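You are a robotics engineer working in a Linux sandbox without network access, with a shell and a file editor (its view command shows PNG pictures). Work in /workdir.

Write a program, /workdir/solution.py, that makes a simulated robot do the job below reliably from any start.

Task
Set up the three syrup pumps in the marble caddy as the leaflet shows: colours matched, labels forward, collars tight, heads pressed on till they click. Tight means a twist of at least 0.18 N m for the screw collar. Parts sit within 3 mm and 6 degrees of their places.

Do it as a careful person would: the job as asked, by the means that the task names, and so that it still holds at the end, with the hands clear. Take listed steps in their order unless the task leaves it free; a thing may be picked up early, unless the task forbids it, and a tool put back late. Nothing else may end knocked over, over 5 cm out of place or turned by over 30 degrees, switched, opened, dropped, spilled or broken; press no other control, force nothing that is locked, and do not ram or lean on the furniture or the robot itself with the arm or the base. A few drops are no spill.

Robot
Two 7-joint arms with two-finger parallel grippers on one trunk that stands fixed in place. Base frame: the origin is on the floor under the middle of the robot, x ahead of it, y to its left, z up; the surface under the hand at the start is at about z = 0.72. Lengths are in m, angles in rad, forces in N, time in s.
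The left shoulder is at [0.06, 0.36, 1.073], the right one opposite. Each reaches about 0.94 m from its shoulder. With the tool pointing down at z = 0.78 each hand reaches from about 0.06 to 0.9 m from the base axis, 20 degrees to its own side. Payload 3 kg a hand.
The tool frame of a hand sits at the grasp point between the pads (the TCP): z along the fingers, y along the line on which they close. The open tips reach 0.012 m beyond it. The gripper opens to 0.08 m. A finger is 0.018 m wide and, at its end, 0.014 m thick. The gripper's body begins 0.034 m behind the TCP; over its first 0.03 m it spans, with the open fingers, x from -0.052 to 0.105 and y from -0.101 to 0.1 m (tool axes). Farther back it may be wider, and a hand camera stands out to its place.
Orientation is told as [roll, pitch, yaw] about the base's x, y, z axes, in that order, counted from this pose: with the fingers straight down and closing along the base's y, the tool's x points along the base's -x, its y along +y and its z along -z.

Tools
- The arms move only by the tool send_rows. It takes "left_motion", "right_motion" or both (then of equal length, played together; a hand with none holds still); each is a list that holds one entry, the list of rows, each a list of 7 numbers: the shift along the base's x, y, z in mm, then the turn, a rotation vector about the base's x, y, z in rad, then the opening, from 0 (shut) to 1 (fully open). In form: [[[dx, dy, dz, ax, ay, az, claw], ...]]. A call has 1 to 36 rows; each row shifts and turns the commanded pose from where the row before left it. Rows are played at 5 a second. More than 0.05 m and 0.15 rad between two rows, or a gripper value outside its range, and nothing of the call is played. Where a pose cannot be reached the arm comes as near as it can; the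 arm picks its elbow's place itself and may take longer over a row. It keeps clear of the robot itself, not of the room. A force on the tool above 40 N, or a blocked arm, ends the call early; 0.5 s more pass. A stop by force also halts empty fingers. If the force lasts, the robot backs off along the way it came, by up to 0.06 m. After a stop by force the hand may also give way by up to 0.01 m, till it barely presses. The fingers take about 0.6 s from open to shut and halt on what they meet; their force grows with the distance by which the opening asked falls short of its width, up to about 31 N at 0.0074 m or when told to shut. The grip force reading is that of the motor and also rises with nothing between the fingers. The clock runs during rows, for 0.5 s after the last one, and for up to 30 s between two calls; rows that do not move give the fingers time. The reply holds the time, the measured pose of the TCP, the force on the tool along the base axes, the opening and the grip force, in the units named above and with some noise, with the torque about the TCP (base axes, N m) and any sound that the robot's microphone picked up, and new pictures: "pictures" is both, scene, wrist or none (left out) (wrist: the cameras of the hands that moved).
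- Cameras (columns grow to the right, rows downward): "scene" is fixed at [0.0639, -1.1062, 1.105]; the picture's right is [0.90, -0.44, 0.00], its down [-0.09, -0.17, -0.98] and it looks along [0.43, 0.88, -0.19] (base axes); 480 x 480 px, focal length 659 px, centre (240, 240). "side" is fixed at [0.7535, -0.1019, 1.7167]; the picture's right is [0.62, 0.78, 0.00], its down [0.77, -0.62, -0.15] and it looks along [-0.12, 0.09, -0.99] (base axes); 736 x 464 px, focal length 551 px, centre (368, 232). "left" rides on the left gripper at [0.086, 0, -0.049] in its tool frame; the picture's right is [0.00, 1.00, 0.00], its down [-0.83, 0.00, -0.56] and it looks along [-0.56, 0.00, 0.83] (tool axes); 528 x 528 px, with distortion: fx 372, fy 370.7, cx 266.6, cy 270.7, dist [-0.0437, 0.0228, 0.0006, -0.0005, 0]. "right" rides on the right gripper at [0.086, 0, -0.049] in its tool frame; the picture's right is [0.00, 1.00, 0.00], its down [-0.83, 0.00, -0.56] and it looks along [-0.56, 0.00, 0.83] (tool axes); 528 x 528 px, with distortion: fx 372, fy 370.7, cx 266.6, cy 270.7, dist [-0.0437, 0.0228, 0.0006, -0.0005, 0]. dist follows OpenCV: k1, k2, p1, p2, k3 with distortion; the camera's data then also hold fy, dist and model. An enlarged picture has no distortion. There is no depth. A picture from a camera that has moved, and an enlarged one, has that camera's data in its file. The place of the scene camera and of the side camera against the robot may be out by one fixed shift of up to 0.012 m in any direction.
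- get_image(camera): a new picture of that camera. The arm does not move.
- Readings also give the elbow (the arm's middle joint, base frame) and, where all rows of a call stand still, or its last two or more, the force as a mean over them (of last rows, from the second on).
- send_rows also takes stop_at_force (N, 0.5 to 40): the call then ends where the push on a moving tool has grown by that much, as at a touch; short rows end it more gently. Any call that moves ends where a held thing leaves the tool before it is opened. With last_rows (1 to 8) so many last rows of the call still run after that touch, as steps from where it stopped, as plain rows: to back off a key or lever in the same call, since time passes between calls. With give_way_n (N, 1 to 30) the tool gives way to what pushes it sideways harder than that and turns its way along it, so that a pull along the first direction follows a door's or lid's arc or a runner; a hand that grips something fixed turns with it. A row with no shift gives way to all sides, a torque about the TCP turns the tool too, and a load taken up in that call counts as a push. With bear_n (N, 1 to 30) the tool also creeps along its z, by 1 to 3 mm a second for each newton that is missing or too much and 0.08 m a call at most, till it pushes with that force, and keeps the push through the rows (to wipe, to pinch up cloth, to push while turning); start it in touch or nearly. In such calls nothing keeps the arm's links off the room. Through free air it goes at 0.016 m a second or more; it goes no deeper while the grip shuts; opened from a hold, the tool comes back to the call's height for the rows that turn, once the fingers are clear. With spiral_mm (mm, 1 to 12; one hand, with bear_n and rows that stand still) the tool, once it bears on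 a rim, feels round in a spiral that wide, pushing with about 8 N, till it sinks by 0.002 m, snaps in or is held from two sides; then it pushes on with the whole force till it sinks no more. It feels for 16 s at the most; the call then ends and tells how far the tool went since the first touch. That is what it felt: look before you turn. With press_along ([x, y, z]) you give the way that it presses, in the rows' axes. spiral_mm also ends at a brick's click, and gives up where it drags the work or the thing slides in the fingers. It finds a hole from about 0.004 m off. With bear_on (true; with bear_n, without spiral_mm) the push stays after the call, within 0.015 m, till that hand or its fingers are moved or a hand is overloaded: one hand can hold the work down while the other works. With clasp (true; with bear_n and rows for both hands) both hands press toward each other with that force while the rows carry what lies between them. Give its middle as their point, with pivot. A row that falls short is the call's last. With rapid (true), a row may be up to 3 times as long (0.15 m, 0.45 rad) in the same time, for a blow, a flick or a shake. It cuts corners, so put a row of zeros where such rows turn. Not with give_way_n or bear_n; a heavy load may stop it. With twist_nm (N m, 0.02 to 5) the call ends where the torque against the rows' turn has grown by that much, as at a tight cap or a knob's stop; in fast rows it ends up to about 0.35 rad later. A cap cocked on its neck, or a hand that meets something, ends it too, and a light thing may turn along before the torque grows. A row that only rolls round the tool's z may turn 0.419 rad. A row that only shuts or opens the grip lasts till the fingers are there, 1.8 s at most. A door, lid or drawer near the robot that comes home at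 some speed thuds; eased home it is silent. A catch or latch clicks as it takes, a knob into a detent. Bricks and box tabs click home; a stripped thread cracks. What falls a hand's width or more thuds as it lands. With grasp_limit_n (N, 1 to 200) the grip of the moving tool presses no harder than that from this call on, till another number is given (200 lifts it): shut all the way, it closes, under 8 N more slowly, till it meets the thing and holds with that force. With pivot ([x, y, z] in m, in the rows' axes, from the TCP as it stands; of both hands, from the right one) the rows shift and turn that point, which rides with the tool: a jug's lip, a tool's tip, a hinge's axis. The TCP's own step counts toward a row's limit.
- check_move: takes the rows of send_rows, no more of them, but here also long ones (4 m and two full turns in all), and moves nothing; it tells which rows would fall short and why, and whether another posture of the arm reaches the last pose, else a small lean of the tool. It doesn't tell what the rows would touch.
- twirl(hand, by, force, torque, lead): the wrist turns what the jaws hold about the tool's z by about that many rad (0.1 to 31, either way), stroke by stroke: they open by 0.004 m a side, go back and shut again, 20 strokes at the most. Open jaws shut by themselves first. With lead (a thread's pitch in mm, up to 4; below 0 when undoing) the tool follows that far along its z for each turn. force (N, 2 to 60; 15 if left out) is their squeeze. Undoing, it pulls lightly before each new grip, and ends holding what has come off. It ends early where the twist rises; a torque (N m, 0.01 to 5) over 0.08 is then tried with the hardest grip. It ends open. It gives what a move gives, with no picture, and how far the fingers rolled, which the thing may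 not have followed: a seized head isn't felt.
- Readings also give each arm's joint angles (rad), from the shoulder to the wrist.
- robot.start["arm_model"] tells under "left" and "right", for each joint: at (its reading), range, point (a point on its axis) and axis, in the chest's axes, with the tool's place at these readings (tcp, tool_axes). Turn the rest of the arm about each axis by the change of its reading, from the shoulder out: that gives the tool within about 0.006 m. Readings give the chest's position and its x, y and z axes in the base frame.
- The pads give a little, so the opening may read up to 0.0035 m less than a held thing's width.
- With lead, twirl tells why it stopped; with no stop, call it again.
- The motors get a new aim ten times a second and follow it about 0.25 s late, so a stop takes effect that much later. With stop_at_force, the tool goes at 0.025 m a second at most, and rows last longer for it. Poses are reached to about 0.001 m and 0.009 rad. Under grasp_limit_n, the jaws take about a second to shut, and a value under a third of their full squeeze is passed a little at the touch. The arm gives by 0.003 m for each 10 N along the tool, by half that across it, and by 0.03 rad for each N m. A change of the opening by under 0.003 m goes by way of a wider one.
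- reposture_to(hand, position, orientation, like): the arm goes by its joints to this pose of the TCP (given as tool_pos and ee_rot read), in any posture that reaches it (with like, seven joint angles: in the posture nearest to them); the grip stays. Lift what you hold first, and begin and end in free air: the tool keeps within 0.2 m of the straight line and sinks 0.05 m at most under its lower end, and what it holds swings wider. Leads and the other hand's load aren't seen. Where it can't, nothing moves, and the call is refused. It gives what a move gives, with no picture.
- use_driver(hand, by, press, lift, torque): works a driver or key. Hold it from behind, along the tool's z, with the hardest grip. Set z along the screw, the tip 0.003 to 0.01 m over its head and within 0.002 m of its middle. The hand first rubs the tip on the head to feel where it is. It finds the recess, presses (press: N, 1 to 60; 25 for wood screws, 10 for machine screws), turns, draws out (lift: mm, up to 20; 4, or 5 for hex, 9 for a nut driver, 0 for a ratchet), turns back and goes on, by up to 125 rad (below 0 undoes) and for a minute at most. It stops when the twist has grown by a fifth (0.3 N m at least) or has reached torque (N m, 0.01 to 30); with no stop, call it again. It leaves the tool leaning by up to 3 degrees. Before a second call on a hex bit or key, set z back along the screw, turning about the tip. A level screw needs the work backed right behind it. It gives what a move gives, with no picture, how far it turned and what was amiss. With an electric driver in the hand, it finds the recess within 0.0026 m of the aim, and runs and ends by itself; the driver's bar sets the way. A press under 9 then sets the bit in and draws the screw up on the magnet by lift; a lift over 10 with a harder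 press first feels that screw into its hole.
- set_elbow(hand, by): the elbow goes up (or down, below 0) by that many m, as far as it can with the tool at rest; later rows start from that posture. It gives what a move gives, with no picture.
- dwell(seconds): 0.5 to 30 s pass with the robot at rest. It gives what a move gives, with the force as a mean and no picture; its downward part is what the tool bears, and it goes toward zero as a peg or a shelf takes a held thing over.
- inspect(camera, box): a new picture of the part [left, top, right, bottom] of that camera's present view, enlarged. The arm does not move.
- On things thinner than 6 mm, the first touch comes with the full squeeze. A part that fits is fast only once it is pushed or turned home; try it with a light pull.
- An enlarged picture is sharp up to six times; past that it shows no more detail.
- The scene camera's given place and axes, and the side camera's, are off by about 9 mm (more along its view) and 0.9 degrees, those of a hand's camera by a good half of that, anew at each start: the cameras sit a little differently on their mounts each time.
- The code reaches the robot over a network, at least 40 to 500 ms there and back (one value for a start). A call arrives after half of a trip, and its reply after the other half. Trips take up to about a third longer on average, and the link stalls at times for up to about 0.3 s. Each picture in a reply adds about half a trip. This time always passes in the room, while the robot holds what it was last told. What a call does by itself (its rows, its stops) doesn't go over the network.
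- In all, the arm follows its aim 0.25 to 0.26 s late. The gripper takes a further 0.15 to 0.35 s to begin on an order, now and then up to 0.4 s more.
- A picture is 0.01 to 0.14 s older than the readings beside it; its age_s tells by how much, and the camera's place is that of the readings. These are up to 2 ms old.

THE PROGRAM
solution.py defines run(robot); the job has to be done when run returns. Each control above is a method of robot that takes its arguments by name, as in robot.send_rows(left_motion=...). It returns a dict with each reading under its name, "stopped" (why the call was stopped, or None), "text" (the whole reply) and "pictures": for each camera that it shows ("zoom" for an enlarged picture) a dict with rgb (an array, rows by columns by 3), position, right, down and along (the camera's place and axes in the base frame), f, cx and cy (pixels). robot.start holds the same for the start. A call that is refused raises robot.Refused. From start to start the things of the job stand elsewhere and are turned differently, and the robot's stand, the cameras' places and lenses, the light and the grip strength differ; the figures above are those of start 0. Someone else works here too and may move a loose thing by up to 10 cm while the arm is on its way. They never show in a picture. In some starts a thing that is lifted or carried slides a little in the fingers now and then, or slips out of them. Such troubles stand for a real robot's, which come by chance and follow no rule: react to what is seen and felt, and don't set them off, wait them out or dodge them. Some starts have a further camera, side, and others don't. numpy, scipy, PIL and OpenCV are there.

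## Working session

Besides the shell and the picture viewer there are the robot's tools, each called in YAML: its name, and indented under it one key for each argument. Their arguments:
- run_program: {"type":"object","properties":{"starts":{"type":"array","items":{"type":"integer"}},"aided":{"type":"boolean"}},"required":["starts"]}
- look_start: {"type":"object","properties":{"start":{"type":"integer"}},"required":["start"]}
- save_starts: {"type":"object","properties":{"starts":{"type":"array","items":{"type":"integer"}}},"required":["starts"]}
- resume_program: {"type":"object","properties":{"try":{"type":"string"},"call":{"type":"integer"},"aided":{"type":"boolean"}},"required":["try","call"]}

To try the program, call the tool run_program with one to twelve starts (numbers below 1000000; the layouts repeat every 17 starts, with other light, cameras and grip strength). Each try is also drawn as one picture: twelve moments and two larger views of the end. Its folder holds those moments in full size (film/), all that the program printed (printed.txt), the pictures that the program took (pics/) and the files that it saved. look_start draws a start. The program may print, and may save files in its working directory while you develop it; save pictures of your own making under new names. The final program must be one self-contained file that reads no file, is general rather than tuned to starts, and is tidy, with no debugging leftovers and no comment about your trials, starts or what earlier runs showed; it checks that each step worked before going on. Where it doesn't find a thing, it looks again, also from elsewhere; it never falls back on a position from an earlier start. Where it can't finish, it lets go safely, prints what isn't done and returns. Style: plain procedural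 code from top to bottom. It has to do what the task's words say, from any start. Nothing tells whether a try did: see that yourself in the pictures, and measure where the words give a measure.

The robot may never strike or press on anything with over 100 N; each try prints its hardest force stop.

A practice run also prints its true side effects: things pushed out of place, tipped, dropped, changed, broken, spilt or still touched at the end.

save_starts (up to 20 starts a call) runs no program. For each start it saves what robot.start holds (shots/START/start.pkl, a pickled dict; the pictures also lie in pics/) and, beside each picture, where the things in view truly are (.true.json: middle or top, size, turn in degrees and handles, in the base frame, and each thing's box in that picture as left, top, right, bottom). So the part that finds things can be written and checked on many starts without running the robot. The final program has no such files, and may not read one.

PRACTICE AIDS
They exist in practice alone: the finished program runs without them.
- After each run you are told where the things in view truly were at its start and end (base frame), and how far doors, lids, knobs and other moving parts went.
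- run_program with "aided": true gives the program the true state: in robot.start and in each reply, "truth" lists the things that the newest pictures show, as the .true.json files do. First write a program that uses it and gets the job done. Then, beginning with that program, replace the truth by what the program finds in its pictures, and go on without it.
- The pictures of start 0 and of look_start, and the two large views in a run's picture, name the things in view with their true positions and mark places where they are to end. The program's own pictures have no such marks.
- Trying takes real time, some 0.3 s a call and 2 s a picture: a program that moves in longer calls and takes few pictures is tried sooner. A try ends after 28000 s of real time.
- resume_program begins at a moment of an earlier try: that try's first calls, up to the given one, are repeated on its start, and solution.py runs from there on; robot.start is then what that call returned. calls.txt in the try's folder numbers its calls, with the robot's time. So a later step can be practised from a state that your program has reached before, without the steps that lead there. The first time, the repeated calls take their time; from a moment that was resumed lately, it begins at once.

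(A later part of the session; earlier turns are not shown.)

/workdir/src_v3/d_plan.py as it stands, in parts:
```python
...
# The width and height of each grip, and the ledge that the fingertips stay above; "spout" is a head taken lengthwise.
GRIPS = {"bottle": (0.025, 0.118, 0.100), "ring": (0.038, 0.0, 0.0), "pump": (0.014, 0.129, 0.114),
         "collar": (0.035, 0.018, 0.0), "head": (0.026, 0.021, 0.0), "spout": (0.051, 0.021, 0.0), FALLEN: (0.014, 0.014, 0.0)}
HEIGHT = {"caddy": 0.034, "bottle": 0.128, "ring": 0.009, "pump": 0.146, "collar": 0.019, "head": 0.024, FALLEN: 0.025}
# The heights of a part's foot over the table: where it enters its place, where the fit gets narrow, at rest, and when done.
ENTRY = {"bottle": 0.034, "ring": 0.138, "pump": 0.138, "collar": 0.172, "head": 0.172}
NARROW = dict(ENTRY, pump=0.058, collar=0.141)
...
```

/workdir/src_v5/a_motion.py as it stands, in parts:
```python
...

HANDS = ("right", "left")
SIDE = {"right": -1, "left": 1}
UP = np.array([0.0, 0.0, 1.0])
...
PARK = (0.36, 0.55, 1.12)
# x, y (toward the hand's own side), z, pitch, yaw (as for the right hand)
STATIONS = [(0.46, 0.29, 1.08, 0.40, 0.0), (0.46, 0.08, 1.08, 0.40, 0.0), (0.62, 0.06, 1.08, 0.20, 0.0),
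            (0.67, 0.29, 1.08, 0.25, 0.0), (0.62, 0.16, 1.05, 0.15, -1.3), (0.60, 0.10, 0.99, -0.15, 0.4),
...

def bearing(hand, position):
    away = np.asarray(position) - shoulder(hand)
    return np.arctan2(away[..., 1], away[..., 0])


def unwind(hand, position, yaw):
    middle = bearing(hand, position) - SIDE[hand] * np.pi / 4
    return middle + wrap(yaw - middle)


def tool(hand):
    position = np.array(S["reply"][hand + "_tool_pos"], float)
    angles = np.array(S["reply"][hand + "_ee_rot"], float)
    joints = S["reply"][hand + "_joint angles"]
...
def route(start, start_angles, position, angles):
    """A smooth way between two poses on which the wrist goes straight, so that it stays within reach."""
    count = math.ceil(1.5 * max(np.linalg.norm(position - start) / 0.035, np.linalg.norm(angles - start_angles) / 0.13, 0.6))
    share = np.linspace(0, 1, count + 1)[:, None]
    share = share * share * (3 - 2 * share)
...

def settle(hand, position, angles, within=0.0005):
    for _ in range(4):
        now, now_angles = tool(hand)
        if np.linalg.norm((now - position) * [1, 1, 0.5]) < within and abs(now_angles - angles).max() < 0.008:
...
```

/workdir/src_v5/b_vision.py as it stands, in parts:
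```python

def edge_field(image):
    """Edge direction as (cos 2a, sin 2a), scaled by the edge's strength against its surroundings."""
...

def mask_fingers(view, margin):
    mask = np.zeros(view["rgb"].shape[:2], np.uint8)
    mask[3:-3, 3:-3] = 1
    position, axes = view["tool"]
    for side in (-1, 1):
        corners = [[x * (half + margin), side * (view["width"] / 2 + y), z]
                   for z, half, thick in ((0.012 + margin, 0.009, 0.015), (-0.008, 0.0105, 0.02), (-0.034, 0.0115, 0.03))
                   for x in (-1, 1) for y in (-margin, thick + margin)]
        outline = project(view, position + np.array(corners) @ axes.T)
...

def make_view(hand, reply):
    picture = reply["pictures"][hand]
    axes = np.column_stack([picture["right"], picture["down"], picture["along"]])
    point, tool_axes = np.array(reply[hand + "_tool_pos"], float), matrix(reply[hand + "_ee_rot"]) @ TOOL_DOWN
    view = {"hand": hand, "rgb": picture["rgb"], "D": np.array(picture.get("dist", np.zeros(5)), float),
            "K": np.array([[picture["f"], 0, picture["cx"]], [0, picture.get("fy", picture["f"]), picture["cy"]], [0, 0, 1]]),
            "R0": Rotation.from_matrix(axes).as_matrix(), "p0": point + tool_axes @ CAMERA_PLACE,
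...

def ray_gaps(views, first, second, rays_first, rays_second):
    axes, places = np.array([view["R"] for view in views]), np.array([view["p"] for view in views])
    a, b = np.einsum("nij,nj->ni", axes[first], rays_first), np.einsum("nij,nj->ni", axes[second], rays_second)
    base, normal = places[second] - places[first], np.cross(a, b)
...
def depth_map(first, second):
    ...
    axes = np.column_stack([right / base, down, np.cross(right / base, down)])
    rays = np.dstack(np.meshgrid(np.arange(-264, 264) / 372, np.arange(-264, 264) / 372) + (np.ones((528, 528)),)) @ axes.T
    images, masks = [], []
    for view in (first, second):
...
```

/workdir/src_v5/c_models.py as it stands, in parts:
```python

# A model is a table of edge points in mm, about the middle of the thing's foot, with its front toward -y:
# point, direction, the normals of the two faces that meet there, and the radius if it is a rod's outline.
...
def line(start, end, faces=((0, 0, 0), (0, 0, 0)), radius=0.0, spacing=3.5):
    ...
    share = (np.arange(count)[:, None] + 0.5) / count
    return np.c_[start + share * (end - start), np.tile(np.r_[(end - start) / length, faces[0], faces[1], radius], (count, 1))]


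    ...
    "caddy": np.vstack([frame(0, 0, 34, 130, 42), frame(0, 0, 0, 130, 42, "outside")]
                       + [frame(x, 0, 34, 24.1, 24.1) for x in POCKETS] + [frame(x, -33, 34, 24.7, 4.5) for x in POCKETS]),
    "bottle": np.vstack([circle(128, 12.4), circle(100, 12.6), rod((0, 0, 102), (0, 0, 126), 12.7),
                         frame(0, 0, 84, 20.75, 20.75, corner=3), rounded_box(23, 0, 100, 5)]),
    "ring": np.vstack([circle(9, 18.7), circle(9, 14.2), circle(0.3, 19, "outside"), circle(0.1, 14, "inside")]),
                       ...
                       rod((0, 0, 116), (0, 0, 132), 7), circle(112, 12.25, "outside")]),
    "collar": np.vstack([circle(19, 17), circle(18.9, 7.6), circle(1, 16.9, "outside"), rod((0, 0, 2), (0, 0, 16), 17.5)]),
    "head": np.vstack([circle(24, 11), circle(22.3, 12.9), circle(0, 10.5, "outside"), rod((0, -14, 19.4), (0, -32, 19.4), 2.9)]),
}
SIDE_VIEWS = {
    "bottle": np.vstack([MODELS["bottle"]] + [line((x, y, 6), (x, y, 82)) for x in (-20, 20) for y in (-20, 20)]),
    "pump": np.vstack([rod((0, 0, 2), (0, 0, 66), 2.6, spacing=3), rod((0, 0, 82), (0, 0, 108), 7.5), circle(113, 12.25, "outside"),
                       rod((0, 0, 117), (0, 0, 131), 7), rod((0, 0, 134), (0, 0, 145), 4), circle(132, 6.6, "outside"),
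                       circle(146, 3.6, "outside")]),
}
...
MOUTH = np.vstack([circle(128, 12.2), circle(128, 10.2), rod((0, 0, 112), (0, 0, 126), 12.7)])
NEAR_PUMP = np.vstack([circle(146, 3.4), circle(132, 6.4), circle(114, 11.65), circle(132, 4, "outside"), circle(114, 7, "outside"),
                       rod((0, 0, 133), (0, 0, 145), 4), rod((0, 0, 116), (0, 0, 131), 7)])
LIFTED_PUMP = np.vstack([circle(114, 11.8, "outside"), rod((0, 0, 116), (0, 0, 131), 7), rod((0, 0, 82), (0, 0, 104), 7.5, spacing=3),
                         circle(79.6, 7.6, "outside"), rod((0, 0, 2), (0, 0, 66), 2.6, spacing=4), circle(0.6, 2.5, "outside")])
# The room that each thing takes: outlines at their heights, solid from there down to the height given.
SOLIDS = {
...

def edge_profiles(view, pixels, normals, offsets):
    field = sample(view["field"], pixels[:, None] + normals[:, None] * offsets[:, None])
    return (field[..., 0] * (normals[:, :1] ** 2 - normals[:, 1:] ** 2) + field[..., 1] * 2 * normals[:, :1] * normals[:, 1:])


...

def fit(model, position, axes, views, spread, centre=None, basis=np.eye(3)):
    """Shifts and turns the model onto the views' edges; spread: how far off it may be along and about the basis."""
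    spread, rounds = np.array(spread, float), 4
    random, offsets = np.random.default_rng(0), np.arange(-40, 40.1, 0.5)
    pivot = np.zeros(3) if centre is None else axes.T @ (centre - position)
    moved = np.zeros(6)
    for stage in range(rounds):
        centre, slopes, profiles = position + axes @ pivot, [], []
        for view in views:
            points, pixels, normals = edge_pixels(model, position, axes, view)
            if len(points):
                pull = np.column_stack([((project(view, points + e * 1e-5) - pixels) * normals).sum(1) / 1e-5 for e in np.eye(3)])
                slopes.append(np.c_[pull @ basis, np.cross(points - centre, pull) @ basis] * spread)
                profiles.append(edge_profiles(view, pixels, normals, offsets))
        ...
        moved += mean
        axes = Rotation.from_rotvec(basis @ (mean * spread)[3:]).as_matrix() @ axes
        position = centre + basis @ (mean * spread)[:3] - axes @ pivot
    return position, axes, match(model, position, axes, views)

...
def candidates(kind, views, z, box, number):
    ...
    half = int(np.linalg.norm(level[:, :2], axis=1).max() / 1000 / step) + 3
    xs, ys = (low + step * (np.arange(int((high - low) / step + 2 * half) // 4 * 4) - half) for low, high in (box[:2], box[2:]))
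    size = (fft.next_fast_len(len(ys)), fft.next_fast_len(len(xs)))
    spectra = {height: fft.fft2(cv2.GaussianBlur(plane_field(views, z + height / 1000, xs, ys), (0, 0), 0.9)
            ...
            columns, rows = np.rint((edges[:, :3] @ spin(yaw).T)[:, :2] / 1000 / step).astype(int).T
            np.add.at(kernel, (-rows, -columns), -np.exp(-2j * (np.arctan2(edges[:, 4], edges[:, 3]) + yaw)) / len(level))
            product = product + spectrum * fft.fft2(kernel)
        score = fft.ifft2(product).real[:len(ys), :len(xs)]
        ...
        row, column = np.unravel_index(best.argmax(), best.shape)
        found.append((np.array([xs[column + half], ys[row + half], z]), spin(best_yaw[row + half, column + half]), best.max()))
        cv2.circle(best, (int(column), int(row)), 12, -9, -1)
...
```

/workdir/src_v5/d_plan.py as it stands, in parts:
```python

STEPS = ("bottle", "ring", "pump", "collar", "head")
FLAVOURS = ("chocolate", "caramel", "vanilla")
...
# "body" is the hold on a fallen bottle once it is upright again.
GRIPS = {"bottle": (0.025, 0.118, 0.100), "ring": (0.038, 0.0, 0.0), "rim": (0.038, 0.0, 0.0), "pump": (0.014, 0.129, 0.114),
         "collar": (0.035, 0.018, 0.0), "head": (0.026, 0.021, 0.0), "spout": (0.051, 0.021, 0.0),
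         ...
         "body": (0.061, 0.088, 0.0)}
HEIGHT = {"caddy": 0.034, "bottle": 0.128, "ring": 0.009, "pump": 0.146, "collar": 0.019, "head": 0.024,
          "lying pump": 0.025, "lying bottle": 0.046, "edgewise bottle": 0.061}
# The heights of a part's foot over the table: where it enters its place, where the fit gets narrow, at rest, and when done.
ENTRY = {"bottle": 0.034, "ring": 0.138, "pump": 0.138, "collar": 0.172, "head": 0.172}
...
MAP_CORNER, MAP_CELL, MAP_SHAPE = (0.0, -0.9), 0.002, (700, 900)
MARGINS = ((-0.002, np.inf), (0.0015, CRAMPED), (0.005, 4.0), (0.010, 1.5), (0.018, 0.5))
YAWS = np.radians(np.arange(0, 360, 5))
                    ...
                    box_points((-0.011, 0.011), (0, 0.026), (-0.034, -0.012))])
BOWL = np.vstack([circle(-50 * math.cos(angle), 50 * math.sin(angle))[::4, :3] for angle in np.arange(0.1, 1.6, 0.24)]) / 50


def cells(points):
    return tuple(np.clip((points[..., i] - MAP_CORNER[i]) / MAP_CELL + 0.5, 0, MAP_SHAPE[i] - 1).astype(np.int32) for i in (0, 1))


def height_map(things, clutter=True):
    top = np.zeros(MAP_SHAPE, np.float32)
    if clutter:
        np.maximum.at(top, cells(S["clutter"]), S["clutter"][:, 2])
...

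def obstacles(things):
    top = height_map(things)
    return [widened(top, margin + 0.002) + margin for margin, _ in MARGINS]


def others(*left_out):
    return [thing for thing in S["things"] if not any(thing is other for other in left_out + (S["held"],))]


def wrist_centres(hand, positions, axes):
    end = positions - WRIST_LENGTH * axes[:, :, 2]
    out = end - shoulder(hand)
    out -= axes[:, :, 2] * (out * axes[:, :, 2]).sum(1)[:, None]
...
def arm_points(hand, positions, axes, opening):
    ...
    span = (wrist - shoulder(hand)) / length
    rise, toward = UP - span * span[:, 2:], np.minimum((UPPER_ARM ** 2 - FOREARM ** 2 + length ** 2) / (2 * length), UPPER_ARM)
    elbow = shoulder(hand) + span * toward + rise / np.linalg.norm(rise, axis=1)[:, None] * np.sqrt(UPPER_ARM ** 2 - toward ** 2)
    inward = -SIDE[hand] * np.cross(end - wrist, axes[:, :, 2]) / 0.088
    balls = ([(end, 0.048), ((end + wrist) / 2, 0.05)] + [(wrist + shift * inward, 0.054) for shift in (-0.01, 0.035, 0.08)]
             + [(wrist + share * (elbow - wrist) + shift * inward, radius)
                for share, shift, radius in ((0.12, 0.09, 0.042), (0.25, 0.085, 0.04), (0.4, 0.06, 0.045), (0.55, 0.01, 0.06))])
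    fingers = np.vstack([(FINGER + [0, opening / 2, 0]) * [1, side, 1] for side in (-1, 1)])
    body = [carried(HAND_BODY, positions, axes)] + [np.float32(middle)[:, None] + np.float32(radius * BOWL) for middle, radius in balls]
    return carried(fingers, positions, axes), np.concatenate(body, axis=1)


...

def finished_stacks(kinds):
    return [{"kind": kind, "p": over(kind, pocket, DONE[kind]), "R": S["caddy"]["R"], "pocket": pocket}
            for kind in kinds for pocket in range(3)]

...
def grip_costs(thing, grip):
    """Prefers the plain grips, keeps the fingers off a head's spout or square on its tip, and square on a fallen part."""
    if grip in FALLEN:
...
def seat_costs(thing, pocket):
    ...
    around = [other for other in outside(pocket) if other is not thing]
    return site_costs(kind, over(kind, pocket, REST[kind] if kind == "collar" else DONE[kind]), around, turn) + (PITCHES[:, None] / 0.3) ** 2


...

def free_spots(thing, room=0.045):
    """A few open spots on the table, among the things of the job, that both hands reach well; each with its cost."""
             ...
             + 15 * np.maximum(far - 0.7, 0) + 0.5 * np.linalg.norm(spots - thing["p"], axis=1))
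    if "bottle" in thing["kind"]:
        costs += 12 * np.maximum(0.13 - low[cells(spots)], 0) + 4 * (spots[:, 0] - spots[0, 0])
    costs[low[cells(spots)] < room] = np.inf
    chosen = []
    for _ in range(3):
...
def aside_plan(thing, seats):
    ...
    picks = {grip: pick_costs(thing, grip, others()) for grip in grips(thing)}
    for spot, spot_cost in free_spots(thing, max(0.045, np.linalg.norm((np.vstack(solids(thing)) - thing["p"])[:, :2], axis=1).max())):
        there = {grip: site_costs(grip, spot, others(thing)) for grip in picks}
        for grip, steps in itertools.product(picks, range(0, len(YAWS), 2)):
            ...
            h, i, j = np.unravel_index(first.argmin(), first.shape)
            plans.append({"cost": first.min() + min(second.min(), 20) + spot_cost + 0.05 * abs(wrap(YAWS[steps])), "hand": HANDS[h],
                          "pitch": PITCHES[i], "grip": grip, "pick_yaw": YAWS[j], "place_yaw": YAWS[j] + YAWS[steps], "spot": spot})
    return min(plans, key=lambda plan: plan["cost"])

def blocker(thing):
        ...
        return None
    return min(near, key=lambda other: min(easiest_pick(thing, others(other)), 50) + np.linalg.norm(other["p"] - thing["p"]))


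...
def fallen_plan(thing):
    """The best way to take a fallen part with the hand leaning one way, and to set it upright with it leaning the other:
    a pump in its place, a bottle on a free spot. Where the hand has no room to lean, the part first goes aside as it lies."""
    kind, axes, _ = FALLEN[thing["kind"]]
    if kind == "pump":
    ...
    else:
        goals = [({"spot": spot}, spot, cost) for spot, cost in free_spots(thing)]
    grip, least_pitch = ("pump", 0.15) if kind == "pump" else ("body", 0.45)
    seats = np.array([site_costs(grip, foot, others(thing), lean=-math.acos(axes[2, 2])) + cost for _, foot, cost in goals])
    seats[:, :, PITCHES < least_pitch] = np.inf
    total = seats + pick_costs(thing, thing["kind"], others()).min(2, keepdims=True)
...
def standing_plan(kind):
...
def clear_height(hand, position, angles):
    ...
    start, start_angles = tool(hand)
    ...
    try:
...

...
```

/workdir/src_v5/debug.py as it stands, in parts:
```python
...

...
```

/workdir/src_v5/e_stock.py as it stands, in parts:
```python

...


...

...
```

```bash
cd /workdir/tmp && cat > e6.py <<'EOF'
from ed import F
a=F('a_')
a.t='''"""Sets up three syrup pumps in the marble caddy: bottles, neck rings, pumps, collars and heads, in that order.

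The hand cameras survey the table, and edge models of the parts are fitted to their pictures. For each part a hand
and a grip with enough room are chosen; the part is looked at again from close by, taken, aimed by sight and lowered
by feel. Collars are screwed down to a set twist and heads pressed till they click. A step that fails raises Trouble:
the hand then puts down what it holds, the table is surveyed anew and the job goes on from there.
"""
'''+a.t
a.rep('''HANDS = ("right", "left")
''','''
# ---------------------------------------------------------------- Moving the arms

HANDS = ("right", "left")
''')
a.rep('''# x, y (toward the hand's own side), z, pitch, yaw (as for the right hand)
''','''# The poses of a survey: x, y (toward the hand's own side), z, pitch, yaw (as for the right hand).
''')
a.rep('''S = {}
''','''# The state of the job: the robot, its last reply, the hand at work, what it holds, and the things on the table.
# A thing has a kind, a place p (the middle of its foot), axes R and, once it is fitted, a pocket.
S = {}
''')
a.rep('''def bearing(hand, position):
''','''def bearing(hand, position):
    """The direction from a shoulder to a point, seen from above."""
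''')
a.rep('''def unwind(hand, position, yaw):
''','''def unwind(hand, position, yaw):
    """The same yaw, give or take full turns, nearest to the middle of the wrist's range."""
''')
a.rep('''def tool(hand):
''','''def tool(hand):
    """The hand's position and angles, with the yaw counted as the wrist is wound."""
''')
a.rep('''    count = math.ceil(1.5 * max(np.linalg.norm(position - start) / 0.035, np.linalg.norm(angles - start_angles) / 0.13, 0.6))
''','''    distance, turn = np.linalg.norm(position - start), np.linalg.norm(angles - start_angles)
    count = math.ceil(1.5 * max(distance / 0.035, turn / 0.13, 0.6))
''')
a.rep('''def settle(hand, position, angles, within=0.0005):
''','''def settle(hand, position, angles, within=0.0005):
    """Corrects the hand's pose till the readings agree with it."""
''')
a.save()

b=F('b_')
b.t=b.t.replace('''def edge_field(image):''','''# ---------------------------------------------------------------- Pictures, the cameras' places and depth

def edge_field(image):''',1)
b.rep('''def mask_fingers(view, margin):
    mask = np.zeros(view["rgb"].shape[:2], np.uint8)
    mask[3:-3, 3:-3] = 1
    position, axes = view["tool"]
''','''def mask_fingers(view, margin):
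    mask = np.zeros(view["rgb"].shape[:2], np.uint8)
    mask[3:-3, 3:-3] = 1
    position, axes = view["tool"]
    sections = (0.012 + margin, 0.009, 0.015), (-0.008, 0.0105, 0.02), (-0.034, 0.0115, 0.03)
''')
b.rep('''                   for z, half, thick in ((0.012 + margin, 0.009, 0.015), (-0.008, 0.0105, 0.02), (-0.034, 0.0115, 0.03))
                   for x in (-1, 1)''','''                   for z, half, thick in sections for x in (-1, 1)''')
b.rep('''def make_view(hand, reply):
    picture = reply["pictures"][hand]
''','''def make_view(hand, reply):
    """A hand camera's picture with its lens, its pose, its edges and a mask of what the fingers leave free."""
    picture = reply["pictures"][hand]
    fx, fy = picture["f"], picture.get("fy", picture["f"])
''')
b.rep('''[[picture["f"], 0, picture["cx"]], [0, picture.get("fy", picture["f"]), picture["cy"]], [0, 0, 1]]''','''[[fx, 0, picture["cx"]], [0, fy, picture["cy"]], [0, 0, 1]]''')
b.rep('''def ray_gaps(views, first, second, rays_first, rays_second):
''','''def ray_gaps(views, first, second, rays_first, rays_second):
    """For pairs of rays: by how many pixels they miss each other, whether they meet within range, and where."""
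''')
b.rep('''    rays = np.dstack(np.meshgrid(np.arange(-264, 264) / 372, np.arange(-264, 264) / 372) + (np.ones((528, 528)),)) @ axes.T
''','''    slopes = np.arange(-264, 264) / 372
    rays = np.dstack([*np.meshgrid(slopes, slopes), np.ones((528, 528))]) @ axes.T
''')
b.save()

c=F('c_')
c.t=c.t.replace('''# A model is a table''','''# ---------------------------------------------------------------- Edge models of the parts, and fitting them to views

# A model is a table''',1)
c.rep('''    return np.c_[start + share * (end - start), np.tile(np.r_[(end - start) / length, faces[0], faces[1], radius], (count, 1))]
''','''    shared = np.r_[(end - start) / length, faces[0], faces[1], radius]
    return np.c_[start + share * (end - start), np.tile(shared, (count, 1))]
''')
c.rep('''                       + [frame(x, 0, 34, 24.1, 24.1) for x in POCKETS] + [frame(x, -33, 34, 24.7, 4.5) for x in POCKETS]),
''','''                       + [frame(x, 0, 34, 24.1, 24.1) for x in POCKETS]
                       + [frame(x, -33, 34, 24.7, 4.5) for x in POCKETS]),
''')
c.rep('''circle(1, 16.9, "outside"), rod((0, 0, 2), (0, 0, 16), 17.5)]),''','''circle(1, 16.9, "outside"),
                         rod((0, 0, 2), (0, 0, 16), 17.5)]),''')
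c.rep('''circle(0, 10.5, "outside"), rod((0, -14, 19.4), (0, -32, 19.4), 2.9)]),''','''circle(0, 10.5, "outside"),
                       rod((0, -14, 19.4), (0, -32, 19.4), 2.9)]),''')
c.rep('''rod((0, 0, 82), (0, 0, 108), 7.5), circle(113, 12.25, "outside"),
                       rod((0, 0, 117), (0, 0, 131), 7), rod((0, 0, 134), (0, 0, 145), 4), circle(132, 6.6, "outside"),
                       circle(146, 3.6, "outside")]),''','''rod((0, 0, 82), (0, 0, 108), 7.5),
                       circle(113, 12.25, "outside"), rod((0, 0, 117), (0, 0, 131), 7),
                       rod((0, 0, 134), (0, 0, 145), 4), circle(132, 6.6, "outside"), circle(146, 3.6, "outside")]),''')
c.rep('''circle(132, 4, "outside"), circle(114, 7, "outside"),
                       rod((0, 0, 133)''','''circle(132, 4, "outside"),
                       circle(114, 7, "outside"), rod((0, 0, 133)''')
c.rep('''rod((0, 0, 116), (0, 0, 131), 7), rod((0, 0, 82), (0, 0, 104), 7.5, spacing=3),
                         circle(79.6, 7.6, "outside"), rod((0, 0, 2), (0, 0, 66), 2.6, spacing=4), circle(0.6, 2.5, "outside")])''','''rod((0, 0, 116), (0, 0, 131), 7),
                         rod((0, 0, 82), (0, 0, 104), 7.5, spacing=3), circle(79.6, 7.6, "outside"),
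                         rod((0, 0, 2), (0, 0, 66), 2.6, spacing=4), circle(0.6, 2.5, "outside")])''')
c.rep('''def edge_profiles(view, pixels, normals, offsets):
''','''def edge_profiles(view, pixels, normals, offsets):
    """For each edge point, how strong an edge of its direction is at these offsets along its normal."""
''')
c.rep('''    return (field[..., 0] * (normals[:, :1] ** 2 - normals[:, 1:] ** 2) + field[..., 1] * 2 * normals[:, :1] * normals[:, 1:])
''','''    x, y = normals[:, :1], normals[:, 1:]
    return field[..., 0] * (x ** 2 - y ** 2) + field[..., 1] * 2 * x * y
''')
c.rep('''                pull = np.column_stack([((project(view, points + e * 1e-5) - pixels) * normals).sum(1) / 1e-5 for e in np.eye(3)])
''','''                pull = np.column_stack([((project(view, points + nudge) - pixels) * normals).sum(1) / 1e-5
                                        for nudge in np.eye(3) * 1e-5])
''')
c.rep(''' // 4 * 4) - half) for low, high in (box[:2], box[2:]))''',''' // 4 * 4) - half)
              for low, high in (box[:2], box[2:]))''')
c.rep('''            np.add.at(kernel, (-rows, -columns), -np.exp(-2j * (np.arctan2(edges[:, 4], edges[:, 3]) + yaw)) / len(level))
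''','''            directions = np.arctan2(edges[:, 4], edges[:, 3]) + yaw
            np.add.at(kernel, (-rows, -columns), -np.exp(-2j * directions) / len(level))
''')
c.rep('''spin(best_yaw[row + half, column + half]), best.max()))''','''spin(best_yaw[row + half, column + half])))''')
c.rep('''def fit(model, position, axes, views, spread, centre=None, basis=np.eye(3)):
    """Shifts and turns the model onto the views' edges; spread: how far off it may be along and about the basis."""
    spread, rounds = np.array(spread, float), 4
    random, offsets = np.random.default_rng(0), np.arange(-40, 40.1, 0.5)
    pivot = np.zeros(3) if centre is None else axes.T @ (centre - position)
    moved = np.zeros(6)
    for stage in range(rounds):
        centre, slopes, profiles = position + axes @ pivot, [], []
''','''def fit(model, position, axes, views, spread):
    """Shifts and turns the model onto the views' edges; spread: how far off it may be along and about x, y and z."""
    spread, moved = np.array(spread, float), np.zeros(6)
    random, offsets = np.random.default_rng(0), np.arange(-40, 40.1, 0.5)
    for stage in range(4):
        slopes, profiles = [], []
''')
c.rep('np.c_[pull @ basis, np.cross(points - centre, pull) @ basis] * spread','np.c_[pull, np.cross(points - position, pull)] * spread')
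c.rep('''        axes = Rotation.from_rotvec(basis @ (mean * spread)[3:]).as_matrix() @ axes
        position = centre + basis @ (mean * spread)[:3] - axes @ pivot
''','''        position, axes = position + (mean * spread)[:3], Rotation.from_rotvec((mean * spread)[3:]).as_matrix() @ axes
''')
c.save()

d=F('d_')
d.t=d.t.replace('''STEPS = (''','''# ---------------------------------------------------------------- Choosing hands, grips and ways

STEPS = (''',1)
i=d.t.index('GRIPS = {'); j=d.t.index('HEIGHT = {')
d.t=d.t[:i]+'''GRIPS = {"bottle": (0.025, 0.118, 0.100), "ring": (0.038, 0.0, 0.0), "pump": (0.014, 0.129, 0.114),
         "collar": (0.035, 0.018, 0.0), "head": (0.026, 0.021, 0.0),
         "rim": (0.038, 0.0, 0.0), "spout": (0.051, 0.021, 0.0), "body": (0.061, 0.088, 0.0),
         "lying pump": (0.014, 0.014, 0.0), "lying bottle": (0.046, 0.027, 0.0), "edgewise bottle": (0.061, 0.036, 0.0)}
'''+d.t[j:]
d.rep('''# The heights of a part's foot over the table: where it enters its place, where the fit gets narrow, at rest, and when done.''','''# The heights of a part's foot over the table: where it enters its place, where the fit gets narrow, at rest, when done.''')
d.rep('''MARGINS = (''','''# Clearances between the arm and the things, each with the cost of coming nearer than that.
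MARGINS = (''')
d.rep('''[::4, :3] for angle in np.arange(0.1, 1.6, 0.24)]) / 50''','''[::4, :3]
                  for angle in np.arange(0.1, 1.6, 0.24)]) / 50''')
d.rep('''MAP_SHAPE[i] - 1).astype(np.int32) for i in (0, 1))''','''MAP_SHAPE[i] - 1).astype(np.int32)
                 for i in (0, 1))''')
d.rep('''def height_map(things, clutter=True):
''','''def height_map(things, clutter=True):
    """The height of the things, and of whatever else stands about, over each cell of the table."""
''')
d.rep('''def obstacles(things):
''','''def obstacles(things):
    """A height map for each of the clearances."""
''')
d.rep('''def wrist_centres(hand, positions, axes):
''','''def wrist_centres(hand, positions, axes):
    """For each pose, the middles of the last joint and of the wrist."""
''')
d.rep('''    rise, toward = UP - span * span[:, 2:], np.minimum((UPPER_ARM ** 2 - FOREARM ** 2 + length ** 2) / (2 * length), UPPER_ARM)
    elbow = shoulder(hand) + span * toward + rise / np.linalg.norm(rise, axis=1)[:, None] * np.sqrt(UPPER_ARM ** 2 - toward ** 2)
''','''    toward = np.minimum((UPPER_ARM ** 2 - FOREARM ** 2 + length ** 2) / (2 * length), UPPER_ARM)
    upward = UP - span * span[:, 2:]
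    upward /= np.linalg.norm(upward, axis=1)[:, None]
    elbow = shoulder(hand) + span * toward + upward * np.sqrt(UPPER_ARM ** 2 - toward ** 2)
''')
i=d.t.index('    balls = (['); j=d.t.index('    fingers = np.vstack')
d.t=d.t[:i]+'''    balls = [(end, 0.048), ((end + wrist) / 2, 0.05)]
    balls += [(wrist + share * (elbow - wrist) + shift * inward, radius) for share, shift, radius in ARM_BALLS]
'''+d.t[j:]
d.rep('''    body = [carried(HAND_BODY, positions, axes)] + [np.float32(middle)[:, None] + np.float32(radius * BOWL) for middle, radius in balls]
''','''    body = [carried(HAND_BODY, positions, axes)]
    body += [np.float32(middle)[:, None] + np.float32(radius * BOWL) for middle, radius in balls]
''')
d.rep('''BOWL = ''','''# The wrist and the forearm as balls: the share of the way to the elbow, the shift to the side and the radius.
ARM_BALLS = ((0, -0.01, 0.054), (0, 0.035, 0.054), (0, 0.08, 0.054),
             (0.12, 0.09, 0.042), (0.25, 0.085, 0.04), (0.4, 0.06, 0.045), (0.55, 0.01, 0.06))
BOWL = ''')
d.rep('''"""Prefers the plain grips, keeps the fingers off a head's spout or square on its tip, and square on a fallen part."""''','''"""Prefers plain grips; keeps the fingers off a head's spout or square on its tip, and square on a fallen part."""''')
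d.rep('''    return site_costs(kind, over(kind, pocket, REST[kind] if kind == "collar" else DONE[kind]), around, turn) + (PITCHES[:, None] / 0.3) ** 2
''','''    foot = over(kind, pocket, REST[kind] if kind == "collar" else DONE[kind])
    return site_costs(kind, foot, around, turn) + (PITCHES[:, None] / 0.3) ** 2
''')
d.rep('''    for spot, spot_cost in free_spots(thing, max(0.045, np.linalg.norm((np.vstack(solids(thing)) - thing["p"])[:, :2], axis=1).max())):
''','''    for spot, spot_cost in free_spots(thing):
''')
d.rep('def free_spots(thing, room=0.045):','def free_spots(thing, room=None):')
d.rep('''    costs[low[cells(spots)] < room] = np.inf
''','''    radius = np.linalg.norm((np.vstack(solids(thing)) - thing["p"])[:, :2], axis=1).max()
    costs[low[cells(spots)] < max(radius if thing["kind"] in FALLEN else 0, 0.045)] = np.inf
''')
d.rep('def free_spots(thing, room=None):','def free_spots(thing):')
d.rep('''max(radius if thing["kind"] in FALLEN else 0, 0.045)''','''(radius if thing["kind"] in FALLEN else 0.045)''')
d.rep('''    if "bottle" in thing["kind"]:''','''    if thing["kind"] == "bottle":''')
d.rep('''for spot, cost in free_spots(thing)]
''','''for spot, cost in free_spots(dict(thing, kind=kind))]
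''')
d.rep('''def free_spots(thing):
    """A few open spots on the table, among the things of the job, that both hands reach well; each with its cost."""
''','''def free_spots(thing, kind):
    """A few open spots for a thing as this kind, among the things of the job and in good reach; each with its cost."""
''')
d.rep('''    if thing["kind"] == "bottle":
        costs +=''','''    if kind == "bottle":
        costs +=''')
d.rep('''(radius if thing["kind"] in FALLEN else 0.045)''','''(radius if kind in FALLEN else 0.045)''')
d.rep('free_spots(dict(thing, kind=kind))','free_spots(thing, kind)')
d.rep('in free_spots(thing):','in free_spots(thing, kind):')
d.rep('''            plans.append({"cost": first.min() + min(second.min(), 20) + spot_cost + 0.05 * abs(wrap(YAWS[steps])), "hand": HANDS[h],
                          "pitch": PITCHES[i], "grip": grip, "pick_yaw": YAWS[j], "place_yaw": YAWS[j] + YAWS[steps], "spot": spot})
''','''            cost = first.min() + min(second.min(), 20) + spot_cost + 0.05 * abs(wrap(YAWS[steps]))
            plans.append({"cost": cost, "hand": HANDS[h], "pitch": PITCHES[i], "grip": grip,
                          "pick_yaw": YAWS[j], "place_yaw": YAWS[j] + YAWS[steps], "spot": spot})
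''')
d.rep('''others(other)), 50) + np.linalg.norm(other["p"] - thing["p"]))''','''others(other)), 50)
               + np.linalg.norm(other["p"] - thing["p"]))''')
d.rep('''    """The best way to take a fallen part with the hand leaning one way, and to set it upright with it leaning the other:
    a pump in its place, a bottle on a free spot. Where the hand has no room to lean, the part first goes aside as it lies."""
''','''    """The best way to take a fallen part with the hand leaning one way and to set it upright leaning the other:
    a pump in its place, a bottle on a free spot. With no room to lean, the part first goes aside as it lies."""
''')
d.rep('''    seats = np.array([site_costs(grip, foot, others(thing), lean=-math.acos(axes[2, 2])) + cost for _, foot, cost in goals])
''','''    lean = -math.acos(axes[2, 2])
    seats = np.array([site_costs(grip, foot, others(thing), lean=lean) + cost for _, foot, cost in goals])
''')
d.rep('''itertools.permutations(pockets) if all(pair in plans for pair in enumerate(order))]''','''itertools.permutations(pockets)
                if all(pair in plans for pair in enumerate(order))]''')
d.rep('''    load = (np.vstack(solids(S["held"])) - UP * SLIDE / 2 - start) @ matrix(start_angles) @ TOOL_DOWN if S["held"] else np.zeros((1, 3))
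''','''    load = np.vstack(solids(S["held"])) - UP * SLIDE / 2 - start if S["held"] else np.zeros((1, 3))
    load, opening = load @ matrix(start_angles) @ TOOL_DOWN, 0.08 * max(S["claw"][hand], 0.5)
''')
d.rep('''arm_points(hand, points, axes, 0.08 * max(S["claw"][hand], 0.5)) + (carried(load, points, axes),), axis=1)''','''[*arm_points(hand, points, axes, opening), carried(load, points, axes)], axis=1)''')
d.rep('''    try:
        call("reposture_to", hand=hand, position=[*(shoulder(hand) + 0.56 * spin(away)[:, 0])[:2].tolist(), float(high)],
''','''    x, y, _ = (shoulder(hand) + 0.56 * spin(away)[:, 0]).tolist()
    try:
        call("reposture_to", hand=hand, position=[x, y, float(high)],
''')
d.rep('''"""Goes over to above a pose, setting the arm's posture right where that is needed; tells whether the hand got there."""''','''"""Goes over to above a pose, setting the arm's posture right where needed; tells whether the hand got there."""''')
d.func('park','''
def park():
    """Takes the hand at work out of the way, to its own side."""
    hand, (x, y, z) = S["hand"], PARK
    if hand:
        position = np.array([x, y * SIDE[hand], z])
        if not go_over(hand, position, np.zeros(3)):
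            fly(hand, position, np.zeros(3))
        if tool(hand)[0][1] * SIDE[hand] < y - 0.1:
            raise Trouble("the %s hand can't make way" % hand)
        S["hand"] = None
''')
d.rep('''def others(*left_out):
''','''def others(*left_out):
    """All things but these and the one that is held."""
''')
d.rep('''def finished_stacks(kinds):
''','''def finished_stacks(kinds):
    """The parts of these kinds as they will stand in the caddy."""
''')
d.save()

e=F('e_')
e.t=e.t.replace('''AREA = (''','''# ---------------------------------------------------------------- Finding the parts and their colours

AREA = (''',1)
e.rep('''FOUND = {''','''# How well a model has to match for a part to count as found anew, and as still being where it was.
FOUND = {''')
e.rep('''PRESENT = 0.45
''','''PRESENT = 0.45
# How far a thing may be off in its turn, in rad for each m that it may be off sideways.
TURN_PER_SHIFT = {"caddy": 6, "bottle": 20, "head": 35, **dict.fromkeys(FALLEN, 12)}
''')
e.rep('''{"caddy": 6, "bottle": 20, "head": 35, **dict.fromkeys(FALLEN, 12)}.get(thing["kind"], 0) * reach''','''TURN_PER_SHIFT.get(thing["kind"], 0) * reach''')
e.rep('''lift, 0, 0, turn]) for share in (0.4, 1)]''','''lift, 0, 0, turn])
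            for share in (0.4, 1)]''')
e.rep('for position, axes, _ in candidates(','for position, axes in candidates(')
e.rep('''ring["p"], ring["R"], views) for z, radius in ((9, 16.5), (0, 30))))''','''ring["p"], ring["R"], views)
                   for z, radius in ((9, 16.5), (0, 30))))''')
e.func('pocket_colours','''
def pocket_colours(views):
    """The colours of the strips in front of the caddy's pockets."""
    caddy = S["caddy"]
    views, strip = clear_views(caddy, views), np.linspace(-18, 18, 7)
    shades = [shade(*(tints(patch(x + strip, [y], [34]), UP, caddy["p"], caddy["R"], views) for y in (-33, 33)))
              for x in POCKETS]
    return sort_colours(shades, range(3))
''')
e.rep(''' + awkward + (hand != S["hand"]) for hand in HANDS])''',''' + awkward + (hand != S["hand"])
                      for hand in HANDS])''')
e.rep('''    return [make_view(hand, travel(hand, position, [0, pitches[best], unwind(hand, position, yaws[best])], rest=3, pictures="wrist"))]
''','''    angles = [0, pitches[best], unwind(hand, position, yaws[best])]
    return [make_view(hand, travel(hand, position, angles, rest=3, pictures="wrist"))]
''')
e.rep('''    return [tints(patch(np.linspace(-15, 15, 7), [-23.2], heights), [0, -1, 0], bottle["p"], bottle["R"] @ spin(face * np.pi / 2), views)
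''','''    axes = bottle["R"] @ spin(face * np.pi / 2)
    return [tints(patch(np.linspace(-15, 15, 7), [-23.2], heights), [0, -1, 0], bottle["p"], axes, views)
''')
e.rep('''[:, 2], np.nan) for low, white, band in faces])''','''[:, 2], np.nan)
                     for low, white, band in faces])''')
e.rep('''"""Makes the face with the label the bottle's front, looking at doubtful faces from close by; gives the band's shade."""''','''"""Makes the labelled face the bottle's front, looking at doubtful faces from close by; gives the band's shade."""''')
i=e.t.index('    for kind, measure in [] if'); j=e.t.index('    note("stock"')
e.t=e.t[:i]+'''    if not fallen("bottle"):
        read_colours(views)
'''+e.t[j:]
e.rep('''def take_stock():''','''def read_colours(views):
    for kind, measure in (("ring", ring_shade), ("bottle", read_label)):
        shades = [measure(thing, views) for thing in loose(kind)]
        wanted = [S["colours"][pocket] for pocket in empty_pockets(kind)]
        for thing, colour in zip(loose(kind), sort_colours(shades, wanted)):
            thing["colour"] = colour


def take_stock():''')
e.rep('''def find_parts(views):
''','''def find_parts(views):
    """Finds the caddy and a loose part for each empty place."""
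''')
e.save()

f=F('f_')
f.t=f.t.replace('''ROUNDS = 6''','''# ---------------------------------------------------------------- The job

ROUNDS = 6''',1)
f.rep('''    S["hold"].update(offset=matrix(angles).T @ (position - point), pitch=pitch, turn=heading(matrix([0, pitch, 0]) @ local))
''','''    turn = heading(matrix([0, pitch, 0]) @ local)
    S["hold"].update(offset=matrix(angles).T @ (position - point), pitch=pitch, turn=turn)
''')
f.rep('''hold["offset"], R=matrix(angles)''','''hold["offset"],
                     R=matrix(angles)''')
f.rep('''"""Makes sure that the part is still in the fingers and sees whether it has slid down in them; gives how well it shows."""''','''"""Makes sure that the part is still in the fingers and sees whether it has slid down; gives how well it shows."""''')
f.rep('''thing["R"], [view]) for side in (-0.0004, 0, 0.0004))
                       for slide in slides])''','''thing["R"], [view])
                           for side in (-0.0004, 0, 0.0004)) for slide in slides])''')
f.rep('''    angles, height, was, was_heading = np.array([0, pitch, yaw]), grip_height(grip, pitch), thing["p"], heading(thing["R"])
''','''    angles, height = np.array([0, pitch, yaw]), grip_height(grip, pitch)
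    was, was_heading = thing["p"], heading(thing["R"])
''')
f.rep('''"""Holds the part over its place and measures that from two heights; gives the yaw at which the part faces forward."""''','''"""Holds the part over its place and measures that from two heights; gives the yaw that has it facing forward."""''')
f.rep('''bear_on=True)] + [call("dwell", seconds=0.5) for _ in range(3)]
''','''bear_on=True)]
    readings += [call("dwell", seconds=0.5) for _ in range(3)]
''')
f.rep('''"""Lowers the held part into its place; where it lands on an edge it steps off that edge, or backs out and looks again."""''','''"""Lowers the held part into its place; where it lands on an edge it steps off it, or backs out and looks again."""''')
f.rep('''        collar["p"] = np.r_[(collar["p"] + point)[:2] / 2, max(collar["p"][2] - PITCH_OF_THREAD * (yaw - angles[2]) / (2 * np.pi),
                                                                S["table"] + DONE["collar"])]
''','''        height = collar["p"][2] - PITCH_OF_THREAD * (yaw - angles[2]) / (2 * np.pi)
        collar["p"] = np.r_[(collar["p"] + point)[:2] / 2, max(height, S["table"] + DONE["collar"])]
''')
f.rep('''"""Takes a head that sits on its stem square to its spout, turns the spout to the front and presses the head home."""''','''"""Grips a head on its stem square to its spout, turns the spout to the front and presses the head home."""''')
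f.rep('free_spots(S["held"])[0][0]','free_spots(S["held"], S["held"]["kind"])[0][0]')
f.rep('def note_hold(','def record_hold(').rep('    note_hold(hand,','    record_hold(hand,')
f.rep('''def transfer(thing, plan):
''','''def transfer(thing, plan):
    """Takes a part and brings it to a free spot or into its place."""
''')
f.rep('''def do_job():
''','''def do_job():
    """Takes stock, clears away what would get out of reach, and then works through the steps."""
''')
f.rep('''def put_back():
''','''def put_back():
    """Brings what the hand still holds back to where it was taken."""
''')
f.rep('''    except (Trouble, S["robot"].Refused) as trouble:''','''    except (Trouble, S["robot"].Refused, ValueError, LookupError, cv2.error) as trouble:''')
f.rep('''        note("TROUBLE", trouble)
''','''        note("TROUBLE", trouble, "" if isinstance(trouble, Trouble) else traceback.format_exc())
''')
f.save()
EOF
python e6.py && cd .. && for f in src/[a-f]_*.py; do awk -v f=$(basename $f | cut -c1) 'length>120 && $1 !~ /^note\(/ {print f":"NR": "$0}' $f; done; grep -n "fit(\|candidates(\|free_spots(" src/*.py | cut -c1-150; python build.py final; python -c "import solution"
```

```text
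src/c_models.py:158:def fit(model, position, axes, views, spread):
src/c_models.py:203:def candidates(kind, views, z, box, number):
src/d_plan.py:266:def free_spots(thing, kind):
src/d_plan.py:291:    for spot, spot_cost in free_spots(thing, kind):
src/d_plan.py:338:        goals = [({"spot": spot}, spot, cost) for spot, cost in free_spots(thing, kind)]
src/e_stock.py:39:def refit(thing, views, reach, lift=0.0):
src/e_stock.py:43:    fits = [fit(model, thing["p"], spin(heading(thing["R"])), views, [reach * share, reach * share, lift, 0, 0, turn])
src/e_stock.py:50:    position, axes, score = refit(thing, views, reach)
src/e_stock.py:68:    for position, axes in candidates(kind, views, z, AREA, 3 if kind == "caddy" else 10):
src/e_stock.py:70:            position, axes, score = refit(new_thing(kind, position, axes), views, 0.003, 0.001)
src/e_stock.py:83:        note("  in place", kind, pocket, "%.2f" % refit(thing, views, 0.002, 0.001)[2])
src/e_stock.py:84:        if support(kind, pocket) and refit(thing, views, 0.002, 0.001)[2] > FOUND[kind]:
src/e_stock.py:193:            score = refit(thing, views, 0.002, 0.002)[2]
src/e_stock.py:210:        S["table"] = refit(S["caddy"], views, 0.001, 0.002)[0][2]
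src/f_job.py:244:    position, _, score = refit(thing, views, 0.001, 0.003)
src/f_job.py:355:        set_down(S["hand"], free_spots(S["held"], S["held"]["kind"])[0][0], tool(S["hand"])[1][2])
1658 lines
```

```bash
cd /workdir; ls; wc -l solution.py src/*; cat build.py
```

```text
build.py
mkexp.py
pics
runs
shots
solution.py
src
src_v1
src_v2
src_v3
src_v4
src_v5
start0
tmp
  1658 solution.py
   149 src/a_motion.py
   168 src/b_vision.py
   258 src/c_models.py
   471 src/d_plan.py
    68 src/debug.py
   250 src/e_stock.py
   391 src/f_job.py
  3413 total
import base64, glob, pickle, sys
text = "".join(open(f).read() for f in sorted(glob.glob('/workdir/src/[a-z]_*.py')))
if 'final' in sys.argv:
    text = "".join(line for line in text.splitlines(True) if not line.strip().startswith('note('))
else:
    text += open('/workdir/src/debug.py').read()
    if 'resume' in sys.argv:
        snaps = pickle.load(open('/workdir/runs/%s/snaps.pkl' % sys.argv[2], 'rb'))
        text = text.replace('RESUME = None', 'RESUME = %r' % base64.b64encode(snaps[int(sys.argv[3])]).decode())
if 'exp' in sys.argv:
    text += open(sys.argv[-1]).read()
open('/workdir/solution.py', 'w').write(text)
print(len(text.splitlines()), 'lines')
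```

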